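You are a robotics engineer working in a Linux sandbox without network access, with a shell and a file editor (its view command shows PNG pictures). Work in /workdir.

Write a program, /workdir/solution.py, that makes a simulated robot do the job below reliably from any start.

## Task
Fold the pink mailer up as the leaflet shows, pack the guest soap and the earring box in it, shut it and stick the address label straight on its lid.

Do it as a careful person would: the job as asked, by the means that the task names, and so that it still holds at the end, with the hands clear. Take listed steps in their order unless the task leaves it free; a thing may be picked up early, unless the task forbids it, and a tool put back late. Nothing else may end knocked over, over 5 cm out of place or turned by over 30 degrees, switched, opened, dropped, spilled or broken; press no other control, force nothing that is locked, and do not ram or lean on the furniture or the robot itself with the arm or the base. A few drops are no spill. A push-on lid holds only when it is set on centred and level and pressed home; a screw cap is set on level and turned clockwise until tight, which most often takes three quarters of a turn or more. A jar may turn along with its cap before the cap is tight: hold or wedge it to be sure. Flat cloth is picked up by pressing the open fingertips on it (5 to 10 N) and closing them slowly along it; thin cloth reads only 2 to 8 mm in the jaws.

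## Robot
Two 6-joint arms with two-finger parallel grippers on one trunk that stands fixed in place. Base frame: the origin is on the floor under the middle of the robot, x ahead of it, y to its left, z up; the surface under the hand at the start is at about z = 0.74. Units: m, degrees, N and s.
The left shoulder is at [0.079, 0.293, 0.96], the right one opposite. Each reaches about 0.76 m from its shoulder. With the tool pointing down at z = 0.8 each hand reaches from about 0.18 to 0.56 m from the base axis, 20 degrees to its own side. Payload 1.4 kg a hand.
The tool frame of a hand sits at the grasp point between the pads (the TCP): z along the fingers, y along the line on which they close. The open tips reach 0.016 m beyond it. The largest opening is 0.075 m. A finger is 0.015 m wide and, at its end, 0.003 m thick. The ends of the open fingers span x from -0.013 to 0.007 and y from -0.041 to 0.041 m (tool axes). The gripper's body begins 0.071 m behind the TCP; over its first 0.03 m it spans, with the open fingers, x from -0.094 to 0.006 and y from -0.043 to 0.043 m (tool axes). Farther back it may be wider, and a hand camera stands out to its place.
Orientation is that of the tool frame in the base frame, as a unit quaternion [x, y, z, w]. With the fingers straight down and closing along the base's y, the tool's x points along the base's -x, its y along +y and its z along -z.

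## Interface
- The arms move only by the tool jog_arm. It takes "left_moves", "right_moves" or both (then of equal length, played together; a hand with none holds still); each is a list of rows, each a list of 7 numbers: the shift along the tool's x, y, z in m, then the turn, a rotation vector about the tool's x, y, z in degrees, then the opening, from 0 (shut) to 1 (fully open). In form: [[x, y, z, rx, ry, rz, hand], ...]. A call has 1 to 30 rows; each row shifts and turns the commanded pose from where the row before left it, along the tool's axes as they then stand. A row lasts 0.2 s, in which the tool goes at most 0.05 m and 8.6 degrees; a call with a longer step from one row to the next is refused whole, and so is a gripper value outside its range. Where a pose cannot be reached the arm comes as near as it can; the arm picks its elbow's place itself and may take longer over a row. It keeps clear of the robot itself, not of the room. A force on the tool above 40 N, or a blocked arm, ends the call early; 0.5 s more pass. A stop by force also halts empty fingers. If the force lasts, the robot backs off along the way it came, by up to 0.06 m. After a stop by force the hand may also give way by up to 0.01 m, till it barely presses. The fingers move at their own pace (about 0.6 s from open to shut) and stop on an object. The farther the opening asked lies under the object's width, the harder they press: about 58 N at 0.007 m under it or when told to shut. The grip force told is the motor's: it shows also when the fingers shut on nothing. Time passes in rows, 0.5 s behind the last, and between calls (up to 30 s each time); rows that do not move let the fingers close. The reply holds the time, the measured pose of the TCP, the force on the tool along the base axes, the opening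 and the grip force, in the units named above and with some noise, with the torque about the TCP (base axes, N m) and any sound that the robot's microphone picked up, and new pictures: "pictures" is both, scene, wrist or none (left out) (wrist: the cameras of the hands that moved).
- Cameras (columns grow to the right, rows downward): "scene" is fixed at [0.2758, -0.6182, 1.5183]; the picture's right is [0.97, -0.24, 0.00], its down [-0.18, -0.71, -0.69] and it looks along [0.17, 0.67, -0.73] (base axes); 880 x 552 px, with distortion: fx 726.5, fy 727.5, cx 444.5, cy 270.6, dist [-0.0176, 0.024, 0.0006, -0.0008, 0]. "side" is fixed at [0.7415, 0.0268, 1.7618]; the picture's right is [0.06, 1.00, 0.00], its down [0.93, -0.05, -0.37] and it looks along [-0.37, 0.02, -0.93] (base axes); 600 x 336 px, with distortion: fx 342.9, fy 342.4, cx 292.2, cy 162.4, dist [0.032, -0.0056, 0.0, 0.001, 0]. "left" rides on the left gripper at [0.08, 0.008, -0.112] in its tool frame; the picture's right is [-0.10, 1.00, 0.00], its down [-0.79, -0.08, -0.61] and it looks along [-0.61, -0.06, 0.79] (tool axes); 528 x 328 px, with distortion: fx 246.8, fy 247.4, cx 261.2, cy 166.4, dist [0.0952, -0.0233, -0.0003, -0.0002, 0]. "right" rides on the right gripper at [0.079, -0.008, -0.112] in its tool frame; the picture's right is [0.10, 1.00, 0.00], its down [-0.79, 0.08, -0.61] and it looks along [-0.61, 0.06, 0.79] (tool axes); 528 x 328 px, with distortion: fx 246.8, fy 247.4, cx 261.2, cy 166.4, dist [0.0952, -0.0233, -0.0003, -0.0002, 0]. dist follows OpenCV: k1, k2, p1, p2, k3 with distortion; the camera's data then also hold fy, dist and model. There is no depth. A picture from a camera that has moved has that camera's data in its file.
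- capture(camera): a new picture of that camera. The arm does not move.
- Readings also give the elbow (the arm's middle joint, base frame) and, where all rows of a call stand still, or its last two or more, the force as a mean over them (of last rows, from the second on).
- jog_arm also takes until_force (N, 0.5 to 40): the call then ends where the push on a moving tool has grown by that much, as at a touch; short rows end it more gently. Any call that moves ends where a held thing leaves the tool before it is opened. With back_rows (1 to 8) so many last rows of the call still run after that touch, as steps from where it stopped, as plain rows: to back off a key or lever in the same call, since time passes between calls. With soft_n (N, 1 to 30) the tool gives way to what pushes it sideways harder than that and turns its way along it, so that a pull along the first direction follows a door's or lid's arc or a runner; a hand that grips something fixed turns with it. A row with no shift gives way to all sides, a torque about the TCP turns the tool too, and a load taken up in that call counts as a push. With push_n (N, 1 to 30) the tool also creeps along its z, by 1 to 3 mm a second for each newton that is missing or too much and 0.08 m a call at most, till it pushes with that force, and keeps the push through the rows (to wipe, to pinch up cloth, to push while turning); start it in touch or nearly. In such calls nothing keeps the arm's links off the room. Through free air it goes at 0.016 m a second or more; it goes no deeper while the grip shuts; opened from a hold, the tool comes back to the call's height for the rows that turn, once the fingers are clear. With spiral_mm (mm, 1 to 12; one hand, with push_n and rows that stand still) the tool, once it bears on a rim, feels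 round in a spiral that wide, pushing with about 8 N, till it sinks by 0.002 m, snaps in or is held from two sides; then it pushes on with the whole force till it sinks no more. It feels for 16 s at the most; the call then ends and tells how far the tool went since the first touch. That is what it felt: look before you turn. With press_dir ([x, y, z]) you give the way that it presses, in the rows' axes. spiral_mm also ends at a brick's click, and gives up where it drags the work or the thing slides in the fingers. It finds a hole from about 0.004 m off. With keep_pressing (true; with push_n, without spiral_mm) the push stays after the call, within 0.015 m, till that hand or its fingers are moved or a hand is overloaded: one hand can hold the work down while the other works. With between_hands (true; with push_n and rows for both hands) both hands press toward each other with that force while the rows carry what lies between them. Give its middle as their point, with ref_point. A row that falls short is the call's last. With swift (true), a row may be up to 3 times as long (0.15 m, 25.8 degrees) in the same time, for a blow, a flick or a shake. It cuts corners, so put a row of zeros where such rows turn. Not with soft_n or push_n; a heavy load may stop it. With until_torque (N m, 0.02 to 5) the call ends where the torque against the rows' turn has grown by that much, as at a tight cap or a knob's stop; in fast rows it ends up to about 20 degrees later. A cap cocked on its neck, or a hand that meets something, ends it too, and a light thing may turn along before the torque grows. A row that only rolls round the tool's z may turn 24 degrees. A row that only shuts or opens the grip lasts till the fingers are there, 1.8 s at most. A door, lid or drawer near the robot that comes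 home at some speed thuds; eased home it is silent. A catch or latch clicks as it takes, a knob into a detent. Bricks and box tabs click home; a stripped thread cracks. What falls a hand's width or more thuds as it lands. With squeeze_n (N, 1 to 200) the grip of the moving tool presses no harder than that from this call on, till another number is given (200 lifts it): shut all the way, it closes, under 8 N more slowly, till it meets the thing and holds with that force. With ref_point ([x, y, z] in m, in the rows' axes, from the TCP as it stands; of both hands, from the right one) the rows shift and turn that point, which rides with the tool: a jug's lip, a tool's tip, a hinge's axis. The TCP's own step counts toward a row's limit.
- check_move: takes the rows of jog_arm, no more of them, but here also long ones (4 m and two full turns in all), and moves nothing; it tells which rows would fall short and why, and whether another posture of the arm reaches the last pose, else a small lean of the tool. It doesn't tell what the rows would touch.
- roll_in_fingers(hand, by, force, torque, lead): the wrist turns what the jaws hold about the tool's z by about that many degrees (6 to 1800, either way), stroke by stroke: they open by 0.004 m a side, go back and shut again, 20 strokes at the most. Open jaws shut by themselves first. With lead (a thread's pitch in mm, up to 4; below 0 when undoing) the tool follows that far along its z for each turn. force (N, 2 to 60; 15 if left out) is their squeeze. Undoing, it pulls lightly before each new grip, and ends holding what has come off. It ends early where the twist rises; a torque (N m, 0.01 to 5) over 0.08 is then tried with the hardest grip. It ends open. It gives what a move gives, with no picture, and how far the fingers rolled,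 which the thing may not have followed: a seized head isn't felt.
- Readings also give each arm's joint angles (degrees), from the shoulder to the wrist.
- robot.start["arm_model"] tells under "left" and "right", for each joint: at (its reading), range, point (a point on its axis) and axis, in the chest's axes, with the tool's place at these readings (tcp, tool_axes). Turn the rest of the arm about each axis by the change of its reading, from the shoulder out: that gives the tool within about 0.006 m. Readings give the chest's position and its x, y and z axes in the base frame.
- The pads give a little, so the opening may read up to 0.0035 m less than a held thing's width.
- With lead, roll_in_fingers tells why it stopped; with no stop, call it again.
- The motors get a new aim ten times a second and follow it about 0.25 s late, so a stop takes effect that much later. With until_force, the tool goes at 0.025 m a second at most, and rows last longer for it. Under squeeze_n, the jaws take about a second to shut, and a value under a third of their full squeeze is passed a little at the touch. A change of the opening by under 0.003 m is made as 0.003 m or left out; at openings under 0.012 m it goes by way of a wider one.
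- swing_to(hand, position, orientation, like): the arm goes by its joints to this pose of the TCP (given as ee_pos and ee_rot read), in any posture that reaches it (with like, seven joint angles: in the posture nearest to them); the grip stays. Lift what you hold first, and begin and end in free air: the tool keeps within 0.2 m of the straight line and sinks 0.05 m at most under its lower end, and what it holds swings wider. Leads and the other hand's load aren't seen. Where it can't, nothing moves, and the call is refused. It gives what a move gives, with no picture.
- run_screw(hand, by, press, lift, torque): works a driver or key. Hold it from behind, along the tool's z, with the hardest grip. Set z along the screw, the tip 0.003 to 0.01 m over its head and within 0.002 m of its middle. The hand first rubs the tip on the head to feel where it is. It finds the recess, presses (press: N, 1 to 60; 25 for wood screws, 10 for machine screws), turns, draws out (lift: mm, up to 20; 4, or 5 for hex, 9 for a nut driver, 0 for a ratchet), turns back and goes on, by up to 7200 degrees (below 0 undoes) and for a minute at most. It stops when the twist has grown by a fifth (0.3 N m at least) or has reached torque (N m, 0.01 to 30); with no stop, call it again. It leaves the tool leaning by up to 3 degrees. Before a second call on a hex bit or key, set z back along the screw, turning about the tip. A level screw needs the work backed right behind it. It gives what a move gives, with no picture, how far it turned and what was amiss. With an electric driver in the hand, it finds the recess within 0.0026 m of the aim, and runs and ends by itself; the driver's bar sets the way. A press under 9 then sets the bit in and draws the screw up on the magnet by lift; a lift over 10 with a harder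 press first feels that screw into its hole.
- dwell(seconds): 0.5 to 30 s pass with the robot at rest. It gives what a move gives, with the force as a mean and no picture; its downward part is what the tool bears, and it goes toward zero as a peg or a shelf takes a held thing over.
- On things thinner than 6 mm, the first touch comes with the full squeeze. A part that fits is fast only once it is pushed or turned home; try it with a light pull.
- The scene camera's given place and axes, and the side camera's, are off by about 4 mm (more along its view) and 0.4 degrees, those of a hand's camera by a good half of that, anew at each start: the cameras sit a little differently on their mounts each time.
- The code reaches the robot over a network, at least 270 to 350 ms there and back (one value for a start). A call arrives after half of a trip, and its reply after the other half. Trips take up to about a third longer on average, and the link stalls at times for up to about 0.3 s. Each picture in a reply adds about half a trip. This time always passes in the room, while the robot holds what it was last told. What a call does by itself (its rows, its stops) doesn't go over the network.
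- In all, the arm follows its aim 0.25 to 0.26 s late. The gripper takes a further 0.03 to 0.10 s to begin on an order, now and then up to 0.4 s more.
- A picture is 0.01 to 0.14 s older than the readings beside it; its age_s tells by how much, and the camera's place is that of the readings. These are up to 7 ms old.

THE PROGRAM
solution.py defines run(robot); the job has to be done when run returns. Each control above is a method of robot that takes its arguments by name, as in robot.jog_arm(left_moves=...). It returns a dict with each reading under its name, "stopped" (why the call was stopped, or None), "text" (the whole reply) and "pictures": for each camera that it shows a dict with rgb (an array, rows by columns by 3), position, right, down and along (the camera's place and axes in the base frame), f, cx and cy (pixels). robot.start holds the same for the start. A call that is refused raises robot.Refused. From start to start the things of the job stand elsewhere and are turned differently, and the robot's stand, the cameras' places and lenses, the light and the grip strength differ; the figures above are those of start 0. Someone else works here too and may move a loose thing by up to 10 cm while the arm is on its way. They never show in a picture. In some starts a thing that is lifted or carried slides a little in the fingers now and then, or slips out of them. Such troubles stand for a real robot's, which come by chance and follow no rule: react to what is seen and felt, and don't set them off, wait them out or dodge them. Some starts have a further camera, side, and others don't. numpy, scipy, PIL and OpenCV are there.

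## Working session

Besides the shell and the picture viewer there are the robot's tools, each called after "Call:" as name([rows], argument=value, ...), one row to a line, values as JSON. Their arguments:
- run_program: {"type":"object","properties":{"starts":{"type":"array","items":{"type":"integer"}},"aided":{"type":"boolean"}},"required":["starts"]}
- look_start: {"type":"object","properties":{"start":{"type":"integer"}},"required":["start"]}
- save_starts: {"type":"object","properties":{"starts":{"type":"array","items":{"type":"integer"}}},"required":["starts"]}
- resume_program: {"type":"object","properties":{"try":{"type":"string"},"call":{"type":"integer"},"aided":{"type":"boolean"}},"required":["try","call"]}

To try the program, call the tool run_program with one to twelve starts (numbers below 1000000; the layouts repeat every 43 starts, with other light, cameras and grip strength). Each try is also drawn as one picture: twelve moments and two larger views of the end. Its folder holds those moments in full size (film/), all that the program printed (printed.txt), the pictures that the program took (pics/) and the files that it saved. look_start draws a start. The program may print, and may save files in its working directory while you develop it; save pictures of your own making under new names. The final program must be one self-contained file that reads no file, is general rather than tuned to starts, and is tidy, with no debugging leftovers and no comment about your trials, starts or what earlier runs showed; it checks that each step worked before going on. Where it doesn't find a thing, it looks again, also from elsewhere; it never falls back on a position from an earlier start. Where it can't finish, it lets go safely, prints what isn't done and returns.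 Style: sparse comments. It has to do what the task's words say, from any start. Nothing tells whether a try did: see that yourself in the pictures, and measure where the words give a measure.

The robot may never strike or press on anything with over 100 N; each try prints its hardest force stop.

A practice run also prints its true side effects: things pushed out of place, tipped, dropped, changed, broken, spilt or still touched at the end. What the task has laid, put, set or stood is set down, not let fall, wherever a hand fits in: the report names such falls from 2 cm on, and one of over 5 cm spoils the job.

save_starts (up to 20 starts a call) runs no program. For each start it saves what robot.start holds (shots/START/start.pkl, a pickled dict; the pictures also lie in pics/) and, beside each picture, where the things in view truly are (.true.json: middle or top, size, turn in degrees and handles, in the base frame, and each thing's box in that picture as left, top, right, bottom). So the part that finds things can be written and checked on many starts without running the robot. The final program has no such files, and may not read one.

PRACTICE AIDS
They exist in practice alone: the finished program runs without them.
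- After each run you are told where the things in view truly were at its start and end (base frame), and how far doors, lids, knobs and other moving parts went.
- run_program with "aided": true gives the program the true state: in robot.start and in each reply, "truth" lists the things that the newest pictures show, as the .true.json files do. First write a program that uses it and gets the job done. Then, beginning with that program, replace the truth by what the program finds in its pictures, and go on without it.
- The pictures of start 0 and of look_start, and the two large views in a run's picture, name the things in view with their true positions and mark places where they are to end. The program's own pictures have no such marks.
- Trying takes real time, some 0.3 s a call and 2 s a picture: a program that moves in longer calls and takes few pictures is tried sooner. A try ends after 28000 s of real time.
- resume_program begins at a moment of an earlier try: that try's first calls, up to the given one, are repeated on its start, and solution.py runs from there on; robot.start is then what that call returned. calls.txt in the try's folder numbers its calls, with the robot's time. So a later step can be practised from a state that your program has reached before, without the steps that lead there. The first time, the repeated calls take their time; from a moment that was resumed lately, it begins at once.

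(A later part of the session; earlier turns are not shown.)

```bash
cd /workdir; sed -n 1,420p dev/job.py
```

```text
from core import *

FEEDER, LID = 75.0, 64.0
PACK_LEAN = 32
# Things are gripped a little before their middle, so that they reach the back wall while the hand stays off the lid.
GRIP = -3
# Width between the jaws, length and height; and places in the mailer.
SIZES = {"guest soap": (45, 70, 18), "earring box": (50, 50, 18), "label": (90, 66, 0)}
PACKING = {"guest soap": (-33, 16, 0), "earring box": (31, 14, 0)}
LID_FLAPS = ("tuck", "left wing", "right wing")


def dotted(*corners):
    return panel_rim(list(corners), 15, 0)[:, 0]


# Places on the flat blank for the fingertips that slide it.
PADS = np.array([(s * x, y, CARD) for s in (-1, 1) for x, y in (
    (196, 24), (196, -24), (130, 24), (130, -24), (113, -78), (113, 78), (108, 165), (50, -82), (45, 238), (55, 185), (55, 82), (55, 0))])
LABEL_PLACE = pose(20 * X)
BOX_RIM = dotted(*rectangle(95, 53))
LEAFLET = [(-190, -25, 0), (190, -25, 0), (190, 110, 300), (-190, 110, 300)]

# For each part of the work: where the blank or a low part of a hand comes, the least x that leaves
# the hands room before the robot's base, and the mailer's turn.
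CREASING = np.r_[OUTLINE[::3, 0], dotted((135, -120), (280, -110), (297, -20), (285, 40), (205, 115), (135, 128))], 345, 0
ROLLING = dotted((135, -160), (262, -160), (262, -15), (245, 25), (222, 54), (135, 54)), 390, 0
CLOSING = dotted((93, -52), (240, 30), (235, 70), (200, 88), (93, 88)), 395, -5


class Stroke:
    """Rows for one hand, laid out in the mailer's frame as the path of one fingertip."""

    def __init__(self, rig, hand, R, side=(0, 0, 0), gap=0.0, frame=None):
        self.rig, self.hand, self.frame = rig, hand, frame
        self.finger = np.sign(np.round(R[:, 1] @ side, 3))
        self.p, self.R, self.gap, self.force = None, R, gap, np.zeros(3)
        self.path, self.gaps, self.forces = [], [], []
        self.floor, self.moment = rig.floor[hand], np.zeros(3)

    @property
    def M(self):
        return self.rig.M if self.frame is None else self.frame

    def tip(self, R, gap):
        return vec(np.clip(-1 - 30 * R[2, 0], -5, 4.5), self.finger * gap / 2, 16)

    def pose(self, p, R, gap):
        return placed(self.M, p + self.floor * Z, R, self.tip(R, gap))

    def add(self, rows):
        self.path += rows
        self.gaps += [self.gap] * len(rows)
        self.forces += [self.force] * len(rows)
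        return self

    def arrive(self, p, height=90, step=25.0):
        gap, self.gap, self.p = self.gap, self.rig.gap[self.hand], np.asarray(p, float)
        self.add(self.rig.rise(self.hand, TABLE + height, step))
        self.gap = gap
        start = self.path[-1] if self.path else None
        return self.add(self.rig.cross(self.hand, self.pose(p, self.R, gap), TABLE + height, step, start))

    def to(self, p=None, R=None, gap=None, force=(0, 0, 0), step=12.0, rows=1, moment=(0, 0, 0)):
        p = self.p if p is None else np.asarray(p, float)
        R, gap = self.R if R is None else R, self.gap if gap is None else gap
        p0, R0, gap0, force0, moment0, turn = self.p, self.R, self.gap, self.force, self.moment, rotvec(R @ self.R.T)
        sizes = np.linalg.norm(p - p0) / step, np.linalg.norm(turn) / 7, abs(gap - gap0) / 20, rows
        arm, near = self.rig.arms[self.hand], self.rig.joints(self.hand)
        bend = arm.joints_near(self.pose(p, R, gap), near, TIP) - arm.joints_near(self.pose(p0, R0, gap0), near, TIP)
        count = int(np.ceil(max(*sizes, abs(bend[:4]).max() / max(4, step / 3)) - 1e-6))
        for s in np.arange(1, count + 1) / count:
            self.p, self.R = p0 + s * (p - p0), rot(s * turn) @ R0
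            self.gap, self.force = gap0 + s * (gap - gap0), force0 + s * (force - force0)
            self.moment, axes = moment0 + s * (moment - moment0), self.M[:3, :3]
            T = self.rig.command(self.hand, self.pose(self.p, self.R, self.gap),
                                 axes @ self.force, self.tip(self.R, self.gap), axes @ self.moment)
            self.add(self.rig.line(self.hand, [T], 45, 8.4, self.path[-1] if self.path else None))
        return self

    def reached(self):
        return at(inv(self.M) @ self.rig.tool(self.hand), self.tip(self.R, self.gap)) - self.floor * Z

    def touched(self, height):
        """Takes heights from here on from the surface that the fingertip presses on."""
        error = self.reached()[2] - height
        self.floor, self.p = self.floor + error, self.p - error * Z
        sunk = 0.19 * (-self.force[2] - 10)
        self.rig.floor[self.hand] = np.clip((self.rig.floor[self.hand] + self.floor + sunk) / 2, -6, 6)

    def stay(self):
        """Goes on from where the fingertip now is."""
        self.p = self.reached() * (1, 1, 0) + self.p * Z

    def rebase(self, turned=False):
        self.R = self.M[:3, :3].T @ self.rig.tool(self.hand)[:3, :3] if turned else self.R
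        self.p = self.reached()
        return self

    def by(self, d, **how):
        return self.to(self.p + d, **how)

    def wait(self, rows):
        return self.to(force=self.force, rows=rows, moment=self.moment)


class Crease:
    """A crease of the flat blank, and the upright plane in which its flap is folded."""

    def __init__(self, origin, inward, length):
        self.origin, self.inward, self.length = vec(*origin, 0), inward, length

    def point(self, u, z):
        return self.origin + u * self.inward + z * Z

    def along(self, angle):
        return Z * sin(angle) - self.inward * cos(angle)

    def arc(self, angle, radius):
        return self.origin + Z * CARD / 2 + radius * self.along(angle)

    def tilted(self, R, tilt):
        return rot(np.cross(self.inward, Z) * tilt) @ R


def keep_step(strokes):
    for stroke in strokes:
        stroke.add(stroke.path[-1:] * (max(len(other.path) for other in strokes) - len(stroke.path)))


def upright(body, lean):
    return facing(leaning((body, lean)), body)


def label_tab(R):
    """Where on the label's free edge a hand with these axes pinches it: at the corner toward its own bulk."""
    return vec(-32 * np.sign(R[0, 2] + 0.8 * R[0, 0]), -22, 0) + 3 * unit(R[:, 2] * (1, 1, 0))


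def label_way(R, height):
    """The fingertips at the label's edge, drawn back from it, and lifted clear."""
    p, back = label_tab(R) + (height - 10 * R[2, 2] + 83 * abs(R[0, 1])) * Z, -unit(R[:, 2] * (1, 1, 0))
    return p, p + 32 * back, p + 45 * back + 40 * Z, p + 45 * Z


def peeling(R, p, roll):
    """The fingertips' place and axes after they have rolled the label's pinched corner up."""
    side = np.sign(p[0])
    T = about(vec(15 * side, 0, FEEDER), -side * roll * Y)
    return at(T, p), T[:3, :3] @ R


def side_creases(*hands):
    return [f"{hand} {name}" for hand in hands for name in ("wall", "top", "inner")]


def turned_like(P, like, name):
    """Of a block's poses that look the same, the one nearest to like."""
    turn = wrap(yaw_of(P) - yaw_of(like), 90 if SIZES[name][0] == SIZES[name][1] else 180)
    return flat_pose(*P[:2, 3], yaw_of(like) + turn)


def on_lid(lid, x, y=196):
    return at(panel_poses({"back": 90, "lid": lid})["lid"], (x, y, 0))


class Job(Rig):
    def __init__(self, robot):
        super().__init__(robot)
        self.angles = dict.fromkeys(NAMES, 0.0)
        self.loose, self.locked, self.pinched, self.things = set(), set(), set(), {}
        self.M = self.work = self.feeder = self.leaflet = self.edge = None
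        self.walled = self.pressed = self.propped = self.laid = False
        self.bearing = dict.fromkeys(HANDS, 10)
        self.label_axes, self.grip_height, self.attempt, self.lost, self.doubts = None, 6, 0, 0, []

    def note(self, trouble):
        print(f"trying again: {trouble}")
        return trouble

    def find_blank(self):
        view = self.view("scene")
        grid = table_grid((430, 0), 400, 8, CARD)
        _, M = match_blank(view, grid, range(0, 360, 6))
        T, _, _ = view.fit(inv(view.T) @ M, OUTLINE, (12, 7, 4, 3), [30] * 3 + [2] * 3)
        M = view.T @ T
        ray = M[:3, 3] - view.T[:3, 3]
        self.M = flat_pose(*(M[:3, 3] + ray * (TABLE - M[2, 3]) / ray[2] / 2)[:2], yaw_of(M))
        self.balance("scene", self.M)

    def sight(self, calibration, hand, rough):
        """Adds a hand's picture of the flat blank and of its own fingers to the calibration."""
        view = self.view(hand)
        given = view.T
        calibration.add_fingers(hand, view, self.reading(hand))
        view.T, M = self.camera(hand, view), self.M
        if rough:
            grid = table_grid(M[:2, 3], 330, 5, CARD)
            _, M = match_blank(view, grid, yaw_of(M) + np.arange(-12, 13, 3))
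        reaches = (22, 14, 8, 5, 3, 3) if rough else (12, 7, 4, 3)
        T, info, good = view.fit(inv(view.T) @ M, OUTLINE, reaches, [25] * 3 + [5] * 3)
        if good.sum() > 40:
            calibration.add(hand, self.joints(hand), given, T, info)
        return good.sum() > 40

    def calibrate(self):
        """Returns whether both hands saw the blank well, and in one place."""
        calibration, seen = Calibration(self.arms), dict.fromkeys(HANDS, 0)
        calibration.new_place(self.M, (7, 7, 0.6))
        centre = flat_pose(np.clip(self.M[0, 3], 380, 500), np.clip(self.M[1, 3], -70, 70), -90)
        for k, (p, lean, body) in enumerate((
                ((170, -40, 170), [], (-0.8, 0.6)),
                ((175, 40, 110), [(-X, 15)], (-1, -0.4)),
                ((120, -110, 110), [(-X, 30)], (0, 1)),
                ((175, -20, 100), [(Y, 30)], (-1, 0.1)))):
            paths = {}
            for h, s in SIDE.items():
                flip = vec(s, 1, 1)
                R = facing(leaning(*lean) * flip, vec(*body, 0) * flip)
                paths[h] = self.cross(h, self.eased(h, placed(centre, p * flip, R)), TABLE + 100)
            self.play(paths, dict.fromkeys(HANDS, OPEN), rest=1, pictures="wrist")
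            for h in HANDS:
                seen[h] += self.sight(calibration, h, rough=not seen[h])
            self.M = calibration.solve()
            for h in HANDS:
                if seen[h] and h not in self.tints:
                    self.balance(h, self.M)
        return min(seen.values()) > 2 and np.mean(calibration.misfit) < 40

    def track(self, sights, unsure, starts=()):
        tracker = Tracker(sights, self.M, self.angles, self.loose)
        if starts:
            tracker.search(starts)
        return tracker.follow(unsure), tracker

    def locate(self, *unsure, free=False):
        """Brings the mailer's place and angles up to date. The creases named may stand at any angle."""
        self.loose |= set(unsure)
        sights = lambda: [Sight(self.look(hand), (1, 0.3) if free else (2, 0.8)) for hand in HANDS]
        fits = [self.track(sights(), unsure)]
        best = lambda: max(fits, key=lambda fit: fit[0])
        if best()[0] < 0.58:
            self.reply = self.robot.dwell(seconds=3)
            fits += [self.track(sights(), unsure, starts) for starts in ((), [self.M])]
        if best()[0] < 0.58 and free:
            starts = [self.M @ pose(R=rot(Z * turn)) for turn in (0, 45, -45, 110, -110, 180)]
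            fits += [self.track(sights(), NAMES), self.track(sights() + [Sight(self.look("scene"), (5, 0.5))], unsure, starts)]
        share, tracker = best()
        self.lost = 0 if share > (0.35 if free else 0.48) else self.lost + 1
        if not self.lost:
            self.M, self.angles = tracker.M, dict(zip(NAMES, tracker.angles))
            self.loose |= {name for name, leeway in zip(NAMES, tracker.leeway) if leeway > 2}
        elif free or self.lost > 1:
            raise Trouble("the mailer is not to be seen")
        return share

    def watch(self, *strokes, unsure=(), **options):
        self.run(*strokes, pictures="wrist", **options)
        self.locate(*unsure)

    def rock(self, up):
        """Expects the base to rock up on the back crease, as when the back wall is pinned, or to lie flat."""
        bend = self.angles["base"] + self.angles["back"]
        self.angles.update(base=bend * up, back=bend * (not up))

    def run(self, *strokes, **options):
        paths = {s.hand: s.path for s in strokes}
        gaps = {s.hand: [self.gap[s.hand]] + s.gaps for s in strokes}
        for s in strokes:
            s.path, s.gaps, s.forces = [], [], []
        self.play(paths, gaps, **options)

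    def pin(self, hand, p, force=9, height=100, lean=25, tilt=8, heading=0, above=14, down=True):
        """Shut fingers, leaning away from the other hand, that press on the card."""
        inward = -SIDE[hand] * X
        R = facing(leaning((inward, lean), (Y, tilt)), inward * cos(heading) + Y * sin(heading))
        p = vec(*p, CARD)[:3]
        high = pose(Z * above) @ placed(self.M, p, R)
        R = self.M[:3, :3].T @ self.eased(hand, high)[:3, :3]
        stroke = Stroke(self, hand, R).arrive(p + (above - CARD) * Z, height)
        return stroke.to(p, step=6).to(force=-Z * force, rows=2) if down else stroke

    def aside(self, hand, beyond=0):
        """Takes a hand, with shut fingers, to where it is out of the way and sees the whole mailer."""
        s = SIDE[hand]
        if self.angles["back"] > 60:
            p, R = (s * (185 + beyond), -72, 195), upright(-s * X, 30)
        else:
            p, R = (s * 205, -40, 165), upright(vec(-s * cos(25), sin(25), 0), 22)
        for share in (0, 0.35, 0.7, 1):
            square = flat_pose(*(self.M[:2, 3] + share * (vec(400, 0) - self.M[:2, 3])), -90)
            try:
                axes = square[:3, :3].T @ self.eased(hand, placed(square, p, R))[:3, :3]
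                stroke = Stroke(self, hand, axes, gap=self.gap[hand], frame=square).arrive(p, 120)
                break
            except Unreachable:
                if share == 1:
                    raise
        stroke.gap = 0
        return stroke.wait(1 + int(self.gap[hand] / 40))

    def retreat(self):
        holding = {hand: self.width(hand) + 22 for hand in HANDS if self.gap[hand] < self.width(hand) - 1.5}
        if holding:
            self.play({}, holding, rest=2, squeeze_n=200)
        for tries_left in (2, 1, 0):
            try:
                self.run(*(self.aside(hand) for hand in HANDS), pictures="wrist", squeeze_n=200)
                break
            except Blocked:
                if not tries_left:
                    raise
        for hand in HANDS:
            drift = offset(inv(self.aim[hand]) @ self.reading(hand))
            if np.linalg.norm(drift[:3]) > 9 or np.linalg.norm(drift[3:]) > 3:
                self.aim[hand] = self.reading(hand)
                self.adrift.add(hand)
        self.settle()

    def give_up(self):
        for step in (self.retreat, lambda: self.play({h: self.rise(h, TABLE + 190) for h in HANDS})):
            try:
                return step()
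            except Exception as trouble:
                print(f"drawing the hands back: {trouble}")

    def clear(self, *unsure):
        self.retreat()
        self.locate(*unsure, *self.loose & {"base", "back"}, free=True)

    def stance(self, hand, crease, body, lean, *keys):
        """Tool axes for work on a crease: leaning along it no more than it takes to reach the keys (u, z, tilt)."""
        for lean in range(lean, 40, 3):
            R = upright(body, lean)
            if self.reaches(hand, *(placed(self.M, crease.point(u, z), crease.tilted(R, tilt)) for u, z, tilt in keys)):
                return R
        raise Unreachable("a flap is out of reach")

    def catch(self, hand, crease, R, pin, push=6):
        """Sets one fingertip on the table and lets it slide up against a flat flap's cut edge."""
        length = crease.length
        stroke = Stroke(self, hand, crease.tilted(R, 4), -crease.inward, OPEN)
        stroke.arrive(crease.point(-length - 6, 10), 70).to(crease.point(-length - 6, -2), force=-7 * Z, step=5)
        self.run(stroke.wait(1))
        stroke.touched(0)
        stroke.to(crease.point(-length, 0), force=push * crease.inward - 7 * Z, rows=2)
        stroke.to(force=push * crease.inward - Z, rows=5)
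        self.brace(pin, stroke)
        return stroke

    def brace(self, pin, stroke, share=0.6):
        """Lets the pinning hand lean against the stroke's push, row by row."""
        for force in stroke.forces[len(pin.path):]:
            pin.to(force=pin.force * Z - share * force * (1, 1, 0), rows=1, step=200)

    def lag(self, stroke, pin, ahead):
        """How far the fingertip, measured from the pinning one, lags behind its goal."""
        return (stroke.p - stroke.reached() - pin.p + pin.reached()) @ ahead

    def chase(self, stroke, pin, most, within=6):
        for _ in range(3):
            ahead = unit(stroke.force * (1, 1, 0))
            lag = self.lag(stroke, pin, ahead)
            force = stroke.force + 0.25 * lag * ahead
            if lag < within or np.linalg.norm(stroke.force[:2]) > most - 0.5:
                return
            force[:2] *= min(1, most / np.linalg.norm(force[:2]))
            self.brace(pin, stroke.to(force=force, rows=2).wait(1), 0.8)
            self.run(stroke, pin)

    def carry(self, stroke, pin, crease, R, keys):
        """Takes a flap through the keys: angle, radius less its length, tilt, opening, thrust along it, push across it."""
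        for angle, short, tilt, gap, thrust, push in keys:
            force = push * crease.along(angle + 90) - thrust * crease.along(angle)
            stroke.to(crease.arc(angle, crease.length - short) - Z, crease.tilted(R, tilt), gap, force, step=18)
        self.brace(pin, stroke)

    def let_up(self, stroke, pin, crease, start=155):
        for angle in range(start, 60, -20):
            stroke.to(crease.arc(angle, crease.length - 8), step=20)
        stroke.to(crease.arc(70, crease.length + 25), step=20)
        self.brace(pin, stroke)
        self.run(stroke, pin)

    def fold_back_ear(self, hand, thrust=10):
        s = SIDE[hand]
        crease = Crease((s * 90, 76), -s * X, 49)
        R = self.stance(hand, crease, Y, 3, (30, 50, 0), (60, 5, 20))
        pin = self.pin(OTHER[hand], (-s * 46, 82), 20, lean=30)
        self.watch(pin, self.aside(hand))
        pin.stay()
        pin.touched(CARD)
        if self.angles[hand + " back ear"] < 12:
            stroke = self.catch(hand, crease, R, pin)
            self.carry(stroke, pin, crease, R, [(angle, 0, 4, OPEN, share * thrust, 1)
                                                for angle, share in ((8, 0.8), (20, 1), (35, 1), (50, 0.8))])
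            self.carry(stroke, pin, crease, R, ((68, 0, 6, 55, 5, 2), (88, 4, 12, 35, 3, 2)))
        else:
            stroke = Stroke(self, hand, crease.tilted(R, 20), -crease.inward, 35).arrive(crease.point(-58, 4), 70)
            self.carry(stroke, pin, crease, R, [(angle, short, 20, 35, 0, 1) for angle, short in ((4, 4), (20, 7), (45, 10), (68, 10), (88, 10))])
        self.run(stroke, pin)
        self.carry(stroke, pin, crease, R, [(angle, 10, 20, 25, 0, push) for angle, push in ((108, 2), (130, 3), (150, 3), (171, 7))])
        self.run(stroke, pin)
        self.angles[hand + " back ear"] = 90
        self.let_up(stroke, pin, crease)

    def crease_back(self, hand):
        """Bends the back wall up once, so that the base rocks off the table when that wall is pressed down."""
        stroke, lean = self.take_back_ear(hand, 0, (34, 31), 0)
        self.haul(self.work, stroke)
        turn = 62 - lean
        self.turn_back(stroke, turn)
        self.run(stroke)
        self.turn_back(stroke, -0.55 * turn, 3)
        self.angles.update(base=18, back=0)
        self.run(stroke.to(gap=36).wait(1).by(vec(0, -15, 55), step=25))

    def scoop(self, hand, crease, R, u, z, tilt=29):
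        """Slides one open finger down past a raised edge at (u, z) and in under it."""
        slope, low = sin(tilt) / cos(tilt), np.clip(z / 3.4, 8, 16)
```

```bash
cd /workdir; sed -n 1030,1509p dev/job.py
```

```text
        stroke.frame = stroke.frame @ pose(np.clip(stroke.p - stroke.reached(), -4, 4) * (1, 1, 0))
        self.stow(name, stroke.to((0, GRIP, 34), step=14))

    def stow(self, name, stroke):
        self.put(name, stroke, CARD)
        self.run(stroke.by(vec(0, -10, 68), step=20).by(vec(0, -45, 25), step=26), squeeze_n=200)

    def inside(self, name):
        """Where a thing lies in the mailer, or None."""
        views = [self.look(hand) for hand in HANDS]
        for view in views:
            view.shown = view.shown * view.covered(at(self.M, [(x, y, LID) for x, y in rectangle(82, 48)]))
        score, P = find_block(views, name, SIZES[name], CARD, self.M[:2, 3], 90)
        place = (inv(self.M) @ P)[:2, 3]
        if score > 0.35 and (abs(place) < (70, 36)).all():
            self.things[name] = turned_like(P, self.M, name)
            return tuple(place)

    def packed(self, name):
        """Whether a thing is in the mailer and leaves room for the tuck flap behind the front wall."""
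        place = self.inside(name)
        return bool(place) and place[1] - SIZES[name][1] / 2 > (-38 if self.attempt < 2 else -45)

    def shift_back(self, name):
        P = self.things[name]
        stroke = Stroke(self, "left", upright(Y, PACK_LEAN), gap=SIZES[name][0] + 14, frame=P).arrive((0, -6, 85), 110)
        self.run(stroke.to((0, 4, 60)).to((0, 4, CARD + 7)).wait(1), self.away("right"))
        stroke.gap = 0
        self.run(stroke.wait(4), squeeze_n=13)
        stroke.by(8 * Z).frame = self.M @ pose(((inv(self.M) @ P)[0, 3], PACKING[name][1] - 4, 0))
        self.stow(name, stroke)

    def intrusions(self, P):
        """How deep points lie in the feeder, and in the leaflet."""
        F, L = at(inv(self.feeder), P), at(inv(self.leaflet), P)
        return np.minimum(60 - abs(F[..., 0]), 68 - abs(F[..., 1] - 41)), np.minimum(200 - abs(L[..., 0]), L[..., 1])

    def intrusion(self, P):
        return np.maximum(*self.intrusions(P))

    def place_for(self, zone, least, turn):
        """The place within both arms' reach, near the middle, at which the zone stays clear."""
        places = [flat_pose(x, y, turn - 90) for x in range(int(max(least, min(self.edge + 85, 420))), 441, 5) for y in range(-40, 131, 10) if x + 0.8 * y < 505]
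        remote = lambda x, y: np.hypot(x - 402, y - 10) / 7 + 0.6 * max(0, 388 - x)
        crowding = lambda M: np.maximum(np.max(self.intrusions(at(M, zone)), 1) + (22, 12), 0).sum()
        return min(places, key=lambda M: remote(*M[:2, 3]) + crowding(M))

    def way_to(self, goal, cell=20, notch=7.5):
        """Poses of the flat blank from here to the goal, on which it brushes against as little as possible."""
        steps = np.arange(-8, 10), np.arange(-17, 15), np.arange(0, 360, notch)
        x, y, yaw = goal[0, 3] + cell * steps[0], goal[1, 3] + cell * steps[1], yaw_of(goal) + steps[2]
        turned, pads = (np.array([points @ rot(Z * a).T for a in yaw]) for points in (OUTLINE[::5, 0], PADS))
        toll = np.full((len(x), len(y), len(yaw)), 1e6)
        for i, j in itertools.product(range(1, len(x) - 1), range(1, len(y) - 1)):
            P = turned + (x[i], y[j], TABLE)
            depth = np.maximum(self.intrusion(P), 80 - P[..., 0]).max(1)
            remote = max(0, np.hypot(x[i] - 60, abs(y[j]) + 212) - 575) + max(0, min(goal[0, 3], self.M[0, 3]) - 20 - x[i])
            remote += 2 * max(0, min(self.edge + 115, goal[0, 3]) - x[i])
            tips = pads + (x[i], y[j], TABLE)
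            spread = sum(np.where(room > 8, s * tips[..., 1], -300).max(1) for s, room in zip((1, -1), self.treads(tips)))
            toll[i, j] = np.maximum(depth + 20, 0) ** 2 / 300 + remote / 15 + np.clip(230 - spread, 0, 120) / 30
        length = np.linalg.norm(np.indices((3, 3, 3)) - 1, axis=0)
        cost = np.full(toll.shape, 1e9)
        cost[8, 17, 0] = 0
        for _ in range(60):
            cost = np.minimum(cost, grey_erosion(cost, structure=-length, mode="wrap") + toll)
        node = (np.clip(abs(x - self.M[0, 3]).argmin(), 1, len(x) - 2), np.clip(abs(y - self.M[1, 3]).argmin(), 1, len(y) - 2),
                int(np.round((yaw_of(self.M) - yaw_of(goal)) / notch)))
        track = [node]
        while cost[node[0], node[1], node[2] % len(yaw)] > 0:
            near = cost[node[0] - 1:node[0] + 2, node[1] - 1:node[1] + 2].take(node[2] + np.arange(-1, 2), 2, mode="wrap") + length
            near[1, 1, 1] = np.inf
            node = tuple(np.add(node, np.unravel_index(near.argmin(), near.shape)) - 1)
            track.append(node)
        track = np.array([(x[i], y[j], yaw_of(goal) + k * notch) for i, j, k in track])
        track[0] = *self.M[:2, 3], track[0, 2] + wrap(yaw_of(self.M) - track[0, 2])
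        for _ in range(3):
            track[1:-1] = (track[:-2] + track[1:-1] + track[2:]) / 3
        return [flat_pose(*node) for node in track]

    def slide(self, way, pads, presses, lean, tilt=0):
        """Two fingertips press on the mailer at the pads and take it through the places in way."""
        start, strokes, stances = self.M, [], []
        for hand, p, press in zip(HANDS, pads, presses):
            ease = self.plumb if press[2] else self.eased
            first, *rest = start[:3, :3].T @ self.slide_axes(hand, [at(M, p) for M in (start, *way)], lean, tilt, ease)
            stances.append(rest)
            strokes.append(Stroke(self, hand, first, frame=start).arrive(p - 14 * unit(press), 90 + p[2] / 2))
            strokes[-1].to(p + 1.5 * unit(press), force=0.7 * press, step=6).wait(1)
        self.run(*strokes)
        for first in range(0, len(way), 2):
            part = way[first:first + 2]
            for stroke, press in zip(strokes, presses):
                if press[2]:
                    stroke.touched(CARD)
            for k, T in enumerate(inv(start) @ np.array(part), first):
                for stroke, p, press, axes in zip(strokes, pads, presses, stances):
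                    lead = (1.5 - 0.3 * press[2]) * unit((at(T, p) - stroke.p) * (1, 1, 0) + 1e-6)
                    stroke.to(at(T, p), axes[k], force=lead + T[:3, :3] @ press, step=15)
                keep_step(strokes)
            self.M = part[-1]
            if not first % 4 and first + 2 < len(way):
                self.run(*(stroke.wait(1) for stroke in strokes))
                continue
            self.watch(*(stroke.wait(1) for stroke in strokes))
            if self.lost or self.astray(part[-1], 30, 12):
                weaker = min(HANDS, key=lambda hand: self.reply[hand + "_contact_force"][2])
                self.bearing[weaker] = min(self.bearing[weaker] + 4, 18)
                break
        for stroke, press in zip(strokes, presses):
            stroke.stay()
            stroke.to(force=press * Z, rows=2).to(rows=2).by(-14 * unit(T[:3, :3] @ press), step=14)
        self.run(*strokes)

    def slide_axes(self, hand, tips, lean, tilt, ease):
        """Tool axes for each of the tips, which keep the hand's camera and body off the feeder and the leaflet."""
        def crowding(axes):
            cameras, bodies = (np.array(tips) + axes @ (part - TIP) for part in (vec(88, 0, -124), vec(-75, 0, -90)))
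            leaflet = at(inv(self.leaflet), bodies)[:, 1].max() - 12
            return max(-42, leaflet, np.minimum(self.intrusion(cameras), TABLE + FEEDER - cameras[:, 2]).max())

        inward, choices = SIDE[hand] * Y, []
        for share in (0, 1, 3):
            R = facing(leaning((inward, lean), (X, tilt)), inward + share * X)
            choices.append(np.array([ease(hand, placed(np.eye(4), tip + Z * 20, R))[:3, :3] for tip in tips]))
            if crowding(choices[-1]) == -42 or tilt:
                break
        return min(choices, key=crowding)

    def treads(self, tips, slack=0):
        """For each hand, by how much fingertips at these places lie within its reach on the table."""
        spans = [np.linalg.norm((tips - self.arms[hand].points[0])[..., :2], axis=-1) for hand in HANDS]
        near = tips[..., 0] - max(self.edge + 22, 270 - slack)
        return [np.minimum(near, np.minimum(590 - span, span - 295) + slack) for span in spans]

    def leg(self, way, slack):
        """The pads on which the hands can follow the way farthest, and the places that they get to."""
        way = list(itertools.takewhile(lambda M: abs(yaw_of(inv(self.M) @ M)) < 65, way))
        tips = np.array([at(M, PADS) for M in (self.M, *way)])
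        left, right = self.treads(tips, slack)
        across, apart = tips[:, :, None, 1] - tips[:, None, :, 1], np.linalg.norm(PADS[:, None] - PADS, axis=2)
        fits = (left[:, :, None] > 0) & (right[:, None] > 0) & (across > 165 - slack / 2) & (apart > 250 - 2 * slack)
        counts = np.maximum(np.cumprod(fits, 0).sum(0) - 1, 0)
        merit = counts * np.interp(apart, (200, 290), (0.6, 1)) + (across[0] + apart) / 800 * (counts > 0)
        best = np.unravel_index(merit.argmax(), merit.shape)
        return PADS[list(best)], way[:counts[best]]

    def bring_blank(self):
        way = self.way_to(self.work)[1:] or [self.work]
        for name, P in self.things.items():
            spot = self.parking(name, way)
            if self.berth(P, way) < min(62, self.berth(spot, way) - 12):
                self.park(name, spot)
                self.clear()
        for slack in (0, 10, 20, 30):
            pads, part = self.leg(way, slack)
            if len(part) >= min(len(way), 2 if slack < 20 else 1):
                return self.slide(part, pads, [-self.bearing[hand] * Z for hand in HANDS], 12)
        raise Unreachable("the blank is out of reach")

    def bring_box(self, goal):
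        """Slides the folded mailer between two fingertips, which keep to the front while its lid stands."""
        turn, shift = np.clip(wrap(yaw_of(goal) - yaw_of(self.M)), -60, 60), goal[:3, 3] - self.M[:3, 3]
        count = int(max(abs(turn) / 5, np.linalg.norm(shift) / 12, 2))
        way = [pose(self.M[:3, 3] + s * shift, rot(Z * s * turn) @ self.M[:3, :3]) for s in np.arange(1, count + 1) / count]
        front = 0 if self.tucked() else 15
        self.slide(way, [vec(s * 98, -front, 48) for s in (-1, 1)], [4 * X, -4 * X], 20, front)

    def survey(self):
        """Looks over the table for its edge, the leaflet, the things and the label."""
        views = []
        for x, lean in ((295, 0), (380, 27)):
            paths = {h: self.cross(h, self.eased(h, placed(flat_pose(x, -s * 280, -90), (0, 0, 240), upright(Y, lean))), TABLE + 140)
                     for h, s in SIDE.items()}
            self.play(paths, dict.fromkeys(HANDS, 0), rest=1, pictures="both")
            views += [self.look(h) for h in HANDS]
        grid = table_grid((760, 0), 330, 6, 0)
        seen = sum(evidence(view, "paper", grid) * (evidence(view, "card", grid) < 0) for view in views)
        _, M = match(np.clip(seen, -1, 1) * (grid[..., 0] > 540), grid, [rectangle(200, 40)], range(-105, -74, 3), 30)
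        self.leaflet = M @ pose(-40 * Y)
        views += [self.look("scene"), View(self.robot.start["pictures"]["scene"], self.tints.get("scene", CARD_TINT))]
        self.edge = table_edge(views) + 12
        self.things = {name: self.seek(name, views) for name in PACKING}
        self.feeder = self.seek("label", views)

    def spot(self, name, views, centre, half):
        """The score and pose of a thing on the table or of the label on its feeder."""
        if name != "label":
            score, P = find_block(views, name, SIZES[name], 0, centre, half)
            rim = at(P, dotted(*rectangle(48, 52)))
            ground = [view.sample(view.colour(kind), view.project(rim)) > 0 for view in views for kind in ("wood", "card")]
            return score - 0.3 * (np.any(ground, 0).mean() < 0.4), P
        for view in views:
            view.heeded = 1 - view.covered(at(self.leaflet, LEAFLET))
        return find_block(views, name, SIZES[name], FEEDER, centre, half, range(-138, -41, 6))

    def seek(self, name, views, guess=None):
        """Finds a thing or the label on its side of the table, and looks again from elsewhere till it is sure."""
        hand = "right" if name == "label" else "left"
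        s, visited = -SIDE[hand], []
        spots = [(400, 330), (290, 400), (520, 250), (450, 440), (380, 170)]
        score, guess = self.spot(name, views, (450, s * 290), 250) if views else (0.5, guess)
        if name == "label":
            # From afar the robot's white arm looks much like it.
            score = min(score, 0.55)
        best = (score, guess) if views and score > 0.5 else (0.5, None)
        while score < 0.72 and spots:
            above = vec(np.clip(guess[0, 3] - 10, 280, 560), np.clip(s * guess[1, 3], 150, 470))
            fresh = score > 0.4 and all(np.linalg.norm(above - spot) > 50 for spot in visited)
            x, y = above if fresh and len(visited) < 6 else spots.pop(0)
            visited.append((x, y))
            y = max(y, (s * self.M[1, 3] + 225) * (self.angles["back"] > 60))
            T = self.eased(hand, placed(flat_pose(x, s * y, -90), (0, 0, 200), upright(Y, 8 if x > 330 else -4)))
            self.play({hand: self.rise(hand, TABLE + 130)}, {hand: self.gap[hand]})
            self.play({hand: self.swing(hand, T)}, {hand: 0}, rest=2, pictures="wrist")
            score, guess = self.spot(name, [self.look(hand)], (450, s * 290), 250)
            best = max(best, (score, guess), key=lambda found: found[0])
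        if score < 0.72 and best[1] is None:
            raise Trouble(f"the {name} is not to be found")
        return best[1]

    def until(self, done, step, *args, creases=(), tries=3):
        """Repeats a step, which may bend these creases, till it is seen to have worked."""
        why = "it did not take"
        for self.attempt in range(tries):
            if done():
                return
            cramped = False
            try:
                step(*args)
            except Trouble as trouble:
                why, cramped = self.note(trouble), isinstance(trouble, Unreachable) or "would meet" in str(trouble)
            self.clear(*creases)
            if cramped and step != self.bring_blank and self.label_axes is None:
                self.recentre()
        if not done():
            raise Trouble(f"{step.__name__.replace('_', ' ')} failed: {why}")

    def recentre(self):
        """Brings the mailer to its place, and with every further try nearer to the middle of both arms' reach."""
        self.work = blend(self.work, flat_pose(410, 10, -92), 0.25 * bool(self.attempt))
        if self.walled:
            self.keep_near(self.work, 10, 3, self.bring_box, self.work, tries=1)
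        elif max(self.angles[hand + " back ear"] for hand in HANDS) < 70:
            self.keep_near(self.work, 10, 3, self.bring_blank, tries=1)
        elif max(map(self.side_bend, HANDS)) < 215:
            self.keep_near(self.work, 10, 3, self.square, tries=1)

    def crease(self, name, angle, step, *args, also=(), tries=4):
        self.until(lambda: self.angles[name] > angle, step, *args, creases=[name, *also], tries=tries)

    def keep_near(self, goal, shift, turn, step, *args, tries=3):
        """Brings the mailer back if it has strayed; the work goes on even where that does not quite succeed."""
        for _ in range(tries):
            if self.astray(goal, shift, turn):
                try:
                    step(*args)
                except Trouble as trouble:
                    self.note(trouble)
                self.clear()

    def prepare(self):
        for tries_left in (2, 1, 0):
            self.find_blank()
            if self.calibrate():
                break
            if not tries_left:
                raise Trouble("the blank is not to be seen")
            self.run(*(self.away(hand) for hand in HANDS))
        self.survey()
        self.clear()

    def arrange(self):
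        self.work = self.place_for(*CREASING)
        ready = lambda: not self.astray(self.work, 28, 10) and all(self.berth(P, [self.work]) > 50 for P in self.things.values())
        self.until(ready, self.bring_blank, tries=12)

    def make_creases(self):
        for hand in HANDS[::-1]:
            self.crease(hand + " back ear", 70, self.fold_back_ear, hand)
            self.keep_near(self.work, 35, 12, self.square)
        self.until(lambda: self.angles["base"] + self.angles["back"] > 9, self.crease_back, "right", creases=["base", "back"])
        self.crease("front", 83, self.fold_front, "left", also=["left front ear", "right front ear"])
        self.keep_near(self.work, 25, 7, self.square)
        for hand in HANDS:
            self.crease(hand + " front ear", 68, self.fold_front_ear, hand)
        self.keep_near(self.work, 25, 7, self.square)
        for hand in HANDS:
            self.crease(hand + " wall", 15, self.crease_side, hand)

    def make_walls(self):
        try:
            self.until(lambda: len(self.locked) == 2, self.build_walls, creases=side_creases(*HANDS) + ["lid"])
        except Trouble:
            if any(self.angles[hand + " wall"] < 82 or self.side_bend(hand) < 245 for hand in HANDS):
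                raise
            self.doubts.append("a side wall's tab was not heard to click home")
        self.walled, self.loose = True, {"lid"}
        self.angles.update({name: 90 for name in NAMES if name in ("front", "back") or "ear" in name}, base=0)
        self.angles.update(zip(side_creases(*HANDS), (90, 81, 99) * 2))
        self.work = self.place_for(*CLOSING)

    def keep_box(self):
        self.keep_near(self.work, 28, 9, self.bring_box, self.work)

    def fill(self):
        self.keep_box()
        for name in list(self.things):
            self.until(lambda: self.packed(name), self.pack, name, tries=4)
            del self.things[name]

    def shut(self):
        self.crease("tuck", 52, self.fold_tuck, also=["lid", "left wing", "right wing"], tries=5)
        self.until(lambda: not self.open_wings(), self.fold_wings, creases=["lid", *LID_FLAPS])
        self.angles.update({"left wing": 100, "right wing": 100})
        self.loose = {"lid", "tuck"}
        home = lambda: self.pressed and self.lid_angle() > 83 and not (self.propped and self.attempt < 7)
        self.until(home, self.close_lid, creases=["lid", "tuck"], tries=10)
        if self.propped:
            self.doubts.append("the lid may rest on what is packed")
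        self.loose = {"lid"}

    def label_plan(self):
        """Tool axes that reach the label's free edge, and a place for the mailer where they reach its lid."""
        grips = itertools.product((15, 22, 30, 38, 46, 54), range(-60, 61, 15), (1, -1))
        places = list(itertools.product((410, 450, 490), (0, -45, 45, 90), range(-75, 76, 15), (23, 31)))
        places.sort(key=lambda p: p[0] + abs(p[1]) + 2 * abs(p[2] + 5) + 20 * p[3])
        places[:0] = [(*self.M[:2, 3], yaw_of(self.M) + 90, slope) for slope in (23, 31)]
        # Fingers whose broad side points over the lid come to rest on it, unless they are rolled.
        awkward = lambda pitch, turn, side: pitch + 0.4 * abs(turn) + 1.5 * max(0, side * turn - 22.5 - 7.5 * side)
        for pitch, turn, side in sorted(grips, key=lambda grip: awkward(*grip)):
            grip = lambda pitch: rot(-X * pitch) @ rot(Z * turn) @ facing(Y, side * X)
            way = label_way(grip(pitch), FEEDER)
            taking = [placed(self.feeder, p, grip(pitch)) for p in way] + [placed(self.feeder, *peeling(grip(pitch), way[0], 14))]
            if not self.reaches("right", *taking, room=8):
                continue
            centres, radii = map(np.concatenate, zip(*(self.balls("right", T) for T in taking)))
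            for x, y, yaw, slope in places:
                M = flat_pose(x, y, yaw - 90)
                beside = np.linalg.norm(np.maximum(abs(at(inv(M), centres)) - (96, 55, LID), 0), axis=1) - radii
                lay = rot(-9 * side * (side * turn > 40) * Y) @ grip(slope)
                poses = [placed(M @ LABEL_PLACE, p, lay) for p in label_way(lay, LID)]
                if self.intrusion(at(M, BOX_RIM)).max() < -25 and beside.min() > 14 and self.reaches("right", *poses, room=20, margin=9) \
                        and self.label_pin(M @ LABEL_PLACE, poses)[0] > 36:
                    return grip(pitch), lay, M
        raise Unreachable("the label is out of reach")

    def label_pin(self, F, others):
        """The room, place and axes with which the left hand best holds the label down beside the right one."""
        best = (-np.inf, None, None)
        for ahead, x, heading, lean in itertools.product((-5, 14), (-28, 0, 28), (-65, -35), (30, 40)):
            p, R = vec(x, 22, LID), F[:3, :3].T @ facing(leaning((-Y, lean), (X, ahead)), rot(Z * heading) @ X)
            poses = [placed(F, p + z * Z, R) for z in (0, 45)]
            if self.reaches("left", *poses):
                room = min(self.apart(P, T) for P in poses for T in others[:2])
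                best = max(best, (room, p, R), key=lambda b: b[0])
                if best[0] > 44:
                    break
        return best

    def away(self, hand):
        T = inv(self.M) @ self.eased(hand, placed(flat_pose(350, -SIDE[hand] * 340, -90), Z * 170, upright(unit((-SIDE[hand], 0.6, 0)), 15)))
        return Stroke(self, hand, T[:3, :3], gap=OPEN).arrive(at(T, TIP), 130)

    def take_label(self, R, lay):
        """Pinches a corner of the label and lifts it off the feeder."""
        high = self.feeder[:3, :3].T @ self.eased("right", placed(self.feeder, (0, -10, 140), upright(Y, 10)))[:3, :3]
        self.run(Stroke(self, "right", high, frame=self.feeder).arrive((0, -10, 140), 130).wait(1), self.away("left"), pictures="wrist")
        score, P = self.spot("label", [self.look("right")], self.feeder[:2, 3], 100)
        moved = score < 0.62 or np.linalg.norm((inv(self.feeder) @ P)[:2, 3]) > 30
        self.feeder = P if score > 0.62 else self.seek("label", [], self.feeder)
        if moved:
            raise Trouble("the label is not where it was")
        p, before, _, above = label_way(R, FEEDER) + min(self.attempt, 2) * vec(0, 1.5, -2.5)
        gap = max(24, 19 / abs(R[2, 1]))
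        # The lower finger goes in under the label's edge.
        dip = gap / 2 * np.sign(R[2, 1]) * R[:, 1] + (0, -4, 10 * R[2, 2] - 9)
        stroke = Stroke(self, "right", R, gap=gap, frame=self.feeder).arrive(before + dip, 140)
        self.run(stroke.wait(1))
        self.run(stroke.to(p + dip, step=8))
        p = p + 0.6 * (p + dip - stroke.reached())
        for higher, roll in ((0, 24), (5, 24), (7, 0), (2, 32)):
            self.run(stroke.to(gap=20).to(p + higher * Z, R).wait(1))
            stroke.gap = 0
            self.run(stroke.wait(4), squeeze_n=200)
            self.run(stroke.to(*peeling(R, stroke.p, roll), rows=5).wait(2))
            height = stroke.reached()[2]
            self.run(stroke.to(force=3 * Z, rows=2).wait(1).by(4 * Z, force=9 * Z, rows=2).wait(2))
            if stroke.reached()[2] > height + 7:
                self.label_axes = lay
                self.run(stroke.by(14 * Z).to(above + 10 * Z, R), pictures="wrist")
                if not self.on_feeder():
                    return
                self.label_axes = None
                raise Trouble("the fingers missed the label")
            stroke.to(rows=2).to(gap=20).wait(2)
        self.run(stroke.to(p, R).to(before))
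        raise Trouble("the label does not come off the feeder")

    def on_feeder(self):
        view = self.look("right")
        spots = at(self.feeder, [(x, y, FEEDER) for x in range(-36, 37, 6) for y in range(-24, 25, 6)])
        return np.mean(view.sample(view.colour("label"), view.project(spots)) > 0) > 0.5

    def lay_label(self, R):
        p, back, clear, above = np.array(label_way(R, LID)) + (4, 2, 0)
        self.run(self.aside("left", 55))
        stroke = Stroke(self, "right", R, frame=self.M @ LABEL_PLACE).arrive(above + 10 * Z, 150)
        self.watch(stroke.wait(1))
        stroke.frame = F = self.M @ LABEL_PLACE
        self.run(stroke.to(p + 22 * Z).wait(1))
        self.run(stroke.to(p + 7 * Z, step=5).wait(1))
        room, spot, axes = self.label_pin(F, [placed(F, q, R) for q in (p, back, clear)])
        if room > 15:
            pin = Stroke(self, "left", axes, frame=F).arrive(spot + 40 * Z, 120)
            self.run(pin)
            self.run(pin.to(spot + 8 * Z).to(spot, force=-7 * Z, rows=3).wait(1))
        self.run(stroke.to(gap=9).by(3 * Z).wait(1))
        self.label_axes, self.laid = None, True
        self.run(stroke.to(back + 10 * Z, step=6))
        if room > 15:
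            self.run(pin.to(rows=1).by(Z * 25, step=13))
            self.run(self.away("left"))
        self.run(stroke.to(clear, step=20))

    def smooth_label(self):
        self.run(self.away("right"))
        dabs = [at(LABEL_PLACE, (x, y, LID)) for x, y in ((-30, 22), (0, 22), (30, 22), (30, 0), (30, -22), (0, -22), (-30, -22), (-30, 0), (0, 0))]
        far = max(at(self.M, dabs), key=lambda p: np.linalg.norm(p - self.arms["left"].points[0]))
        R = self.M[:3, :3].T @ self.eased("left", placed(np.eye(4), far + (8, 0, 40), upright(unit((1, -1, 0)), 10)))[:3, :3]
        pin = Stroke(self, "left", R).arrive(dabs[0] + 12 * Z, 110)
        for p in dabs:
            pin.to(p + 13 * Z, step=30).to(p, force=-7 * Z, rows=2).wait(1).to(p + 13 * Z, rows=2)
        self.run(pin.by(40 * Z, step=20))

    def label_fit(self):
        """The label's place and turn on the lid, measured from where it belongs, or None."""
        score, P = find_block([self.look(hand) for hand in HANDS], "label", SIZES["label"], LID + 0.5, self.M[:2, 3], 70)
        if score > 0.5:
            return tuple(offset(inv(self.M @ LABEL_PLACE) @ turned_like(P, self.M, "label"))[[0, 1, 5]])

    def apply_label(self):
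        if self.label_axes is None:
            take, lay, M = self.label_plan()
            self.keep_near(M, 20, 7, self.bring_box, M)
            self.take_label(take, lay)
        self.lay_label(self.label_axes)
        self.clear("lid")
        self.smooth_label()

    def label(self):
        self.until(lambda: self.laid and self.label_fit(), self.apply_label, creases=["lid"], tries=4)
        x, y, turn = self.label_fit()
        if np.hypot(x, y) > 14 or abs(turn) > 6:
            self.doubts.append(f"the label seems {np.hypot(x, y):.0f} mm off and turned by {turn:.0f} degrees")


STAGES = {"finding the blank and the things": Job.prepare, "placing the blank": Job.arrange,
          "folding the ears and the front wall": Job.make_creases, "locking the side walls": Job.make_walls,
          "packing the soap and the earring box": Job.fill, "shutting the lid": Job.shut, "sticking the label on": Job.label}


def run(robot):
    job, undone, failures = Job(robot), list(STAGES), 0
    while undone and failures < 3:
        try:
            if failures and job.feeder is not None:
                job.clear(*job.loose)
            STAGES[undone[0]](job)
            del undone[0]
        except Exception as trouble:
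            failures += 1
            print(f"{undone[0]}: {trouble}")
    if undone:
        job.give_up()
        print("Not done:", "; ".join(undone))
    else:
        print("The mailer is packed, shut and labelled.")
    for doubt in job.doubts:
        print("Not certain:", doubt)
```

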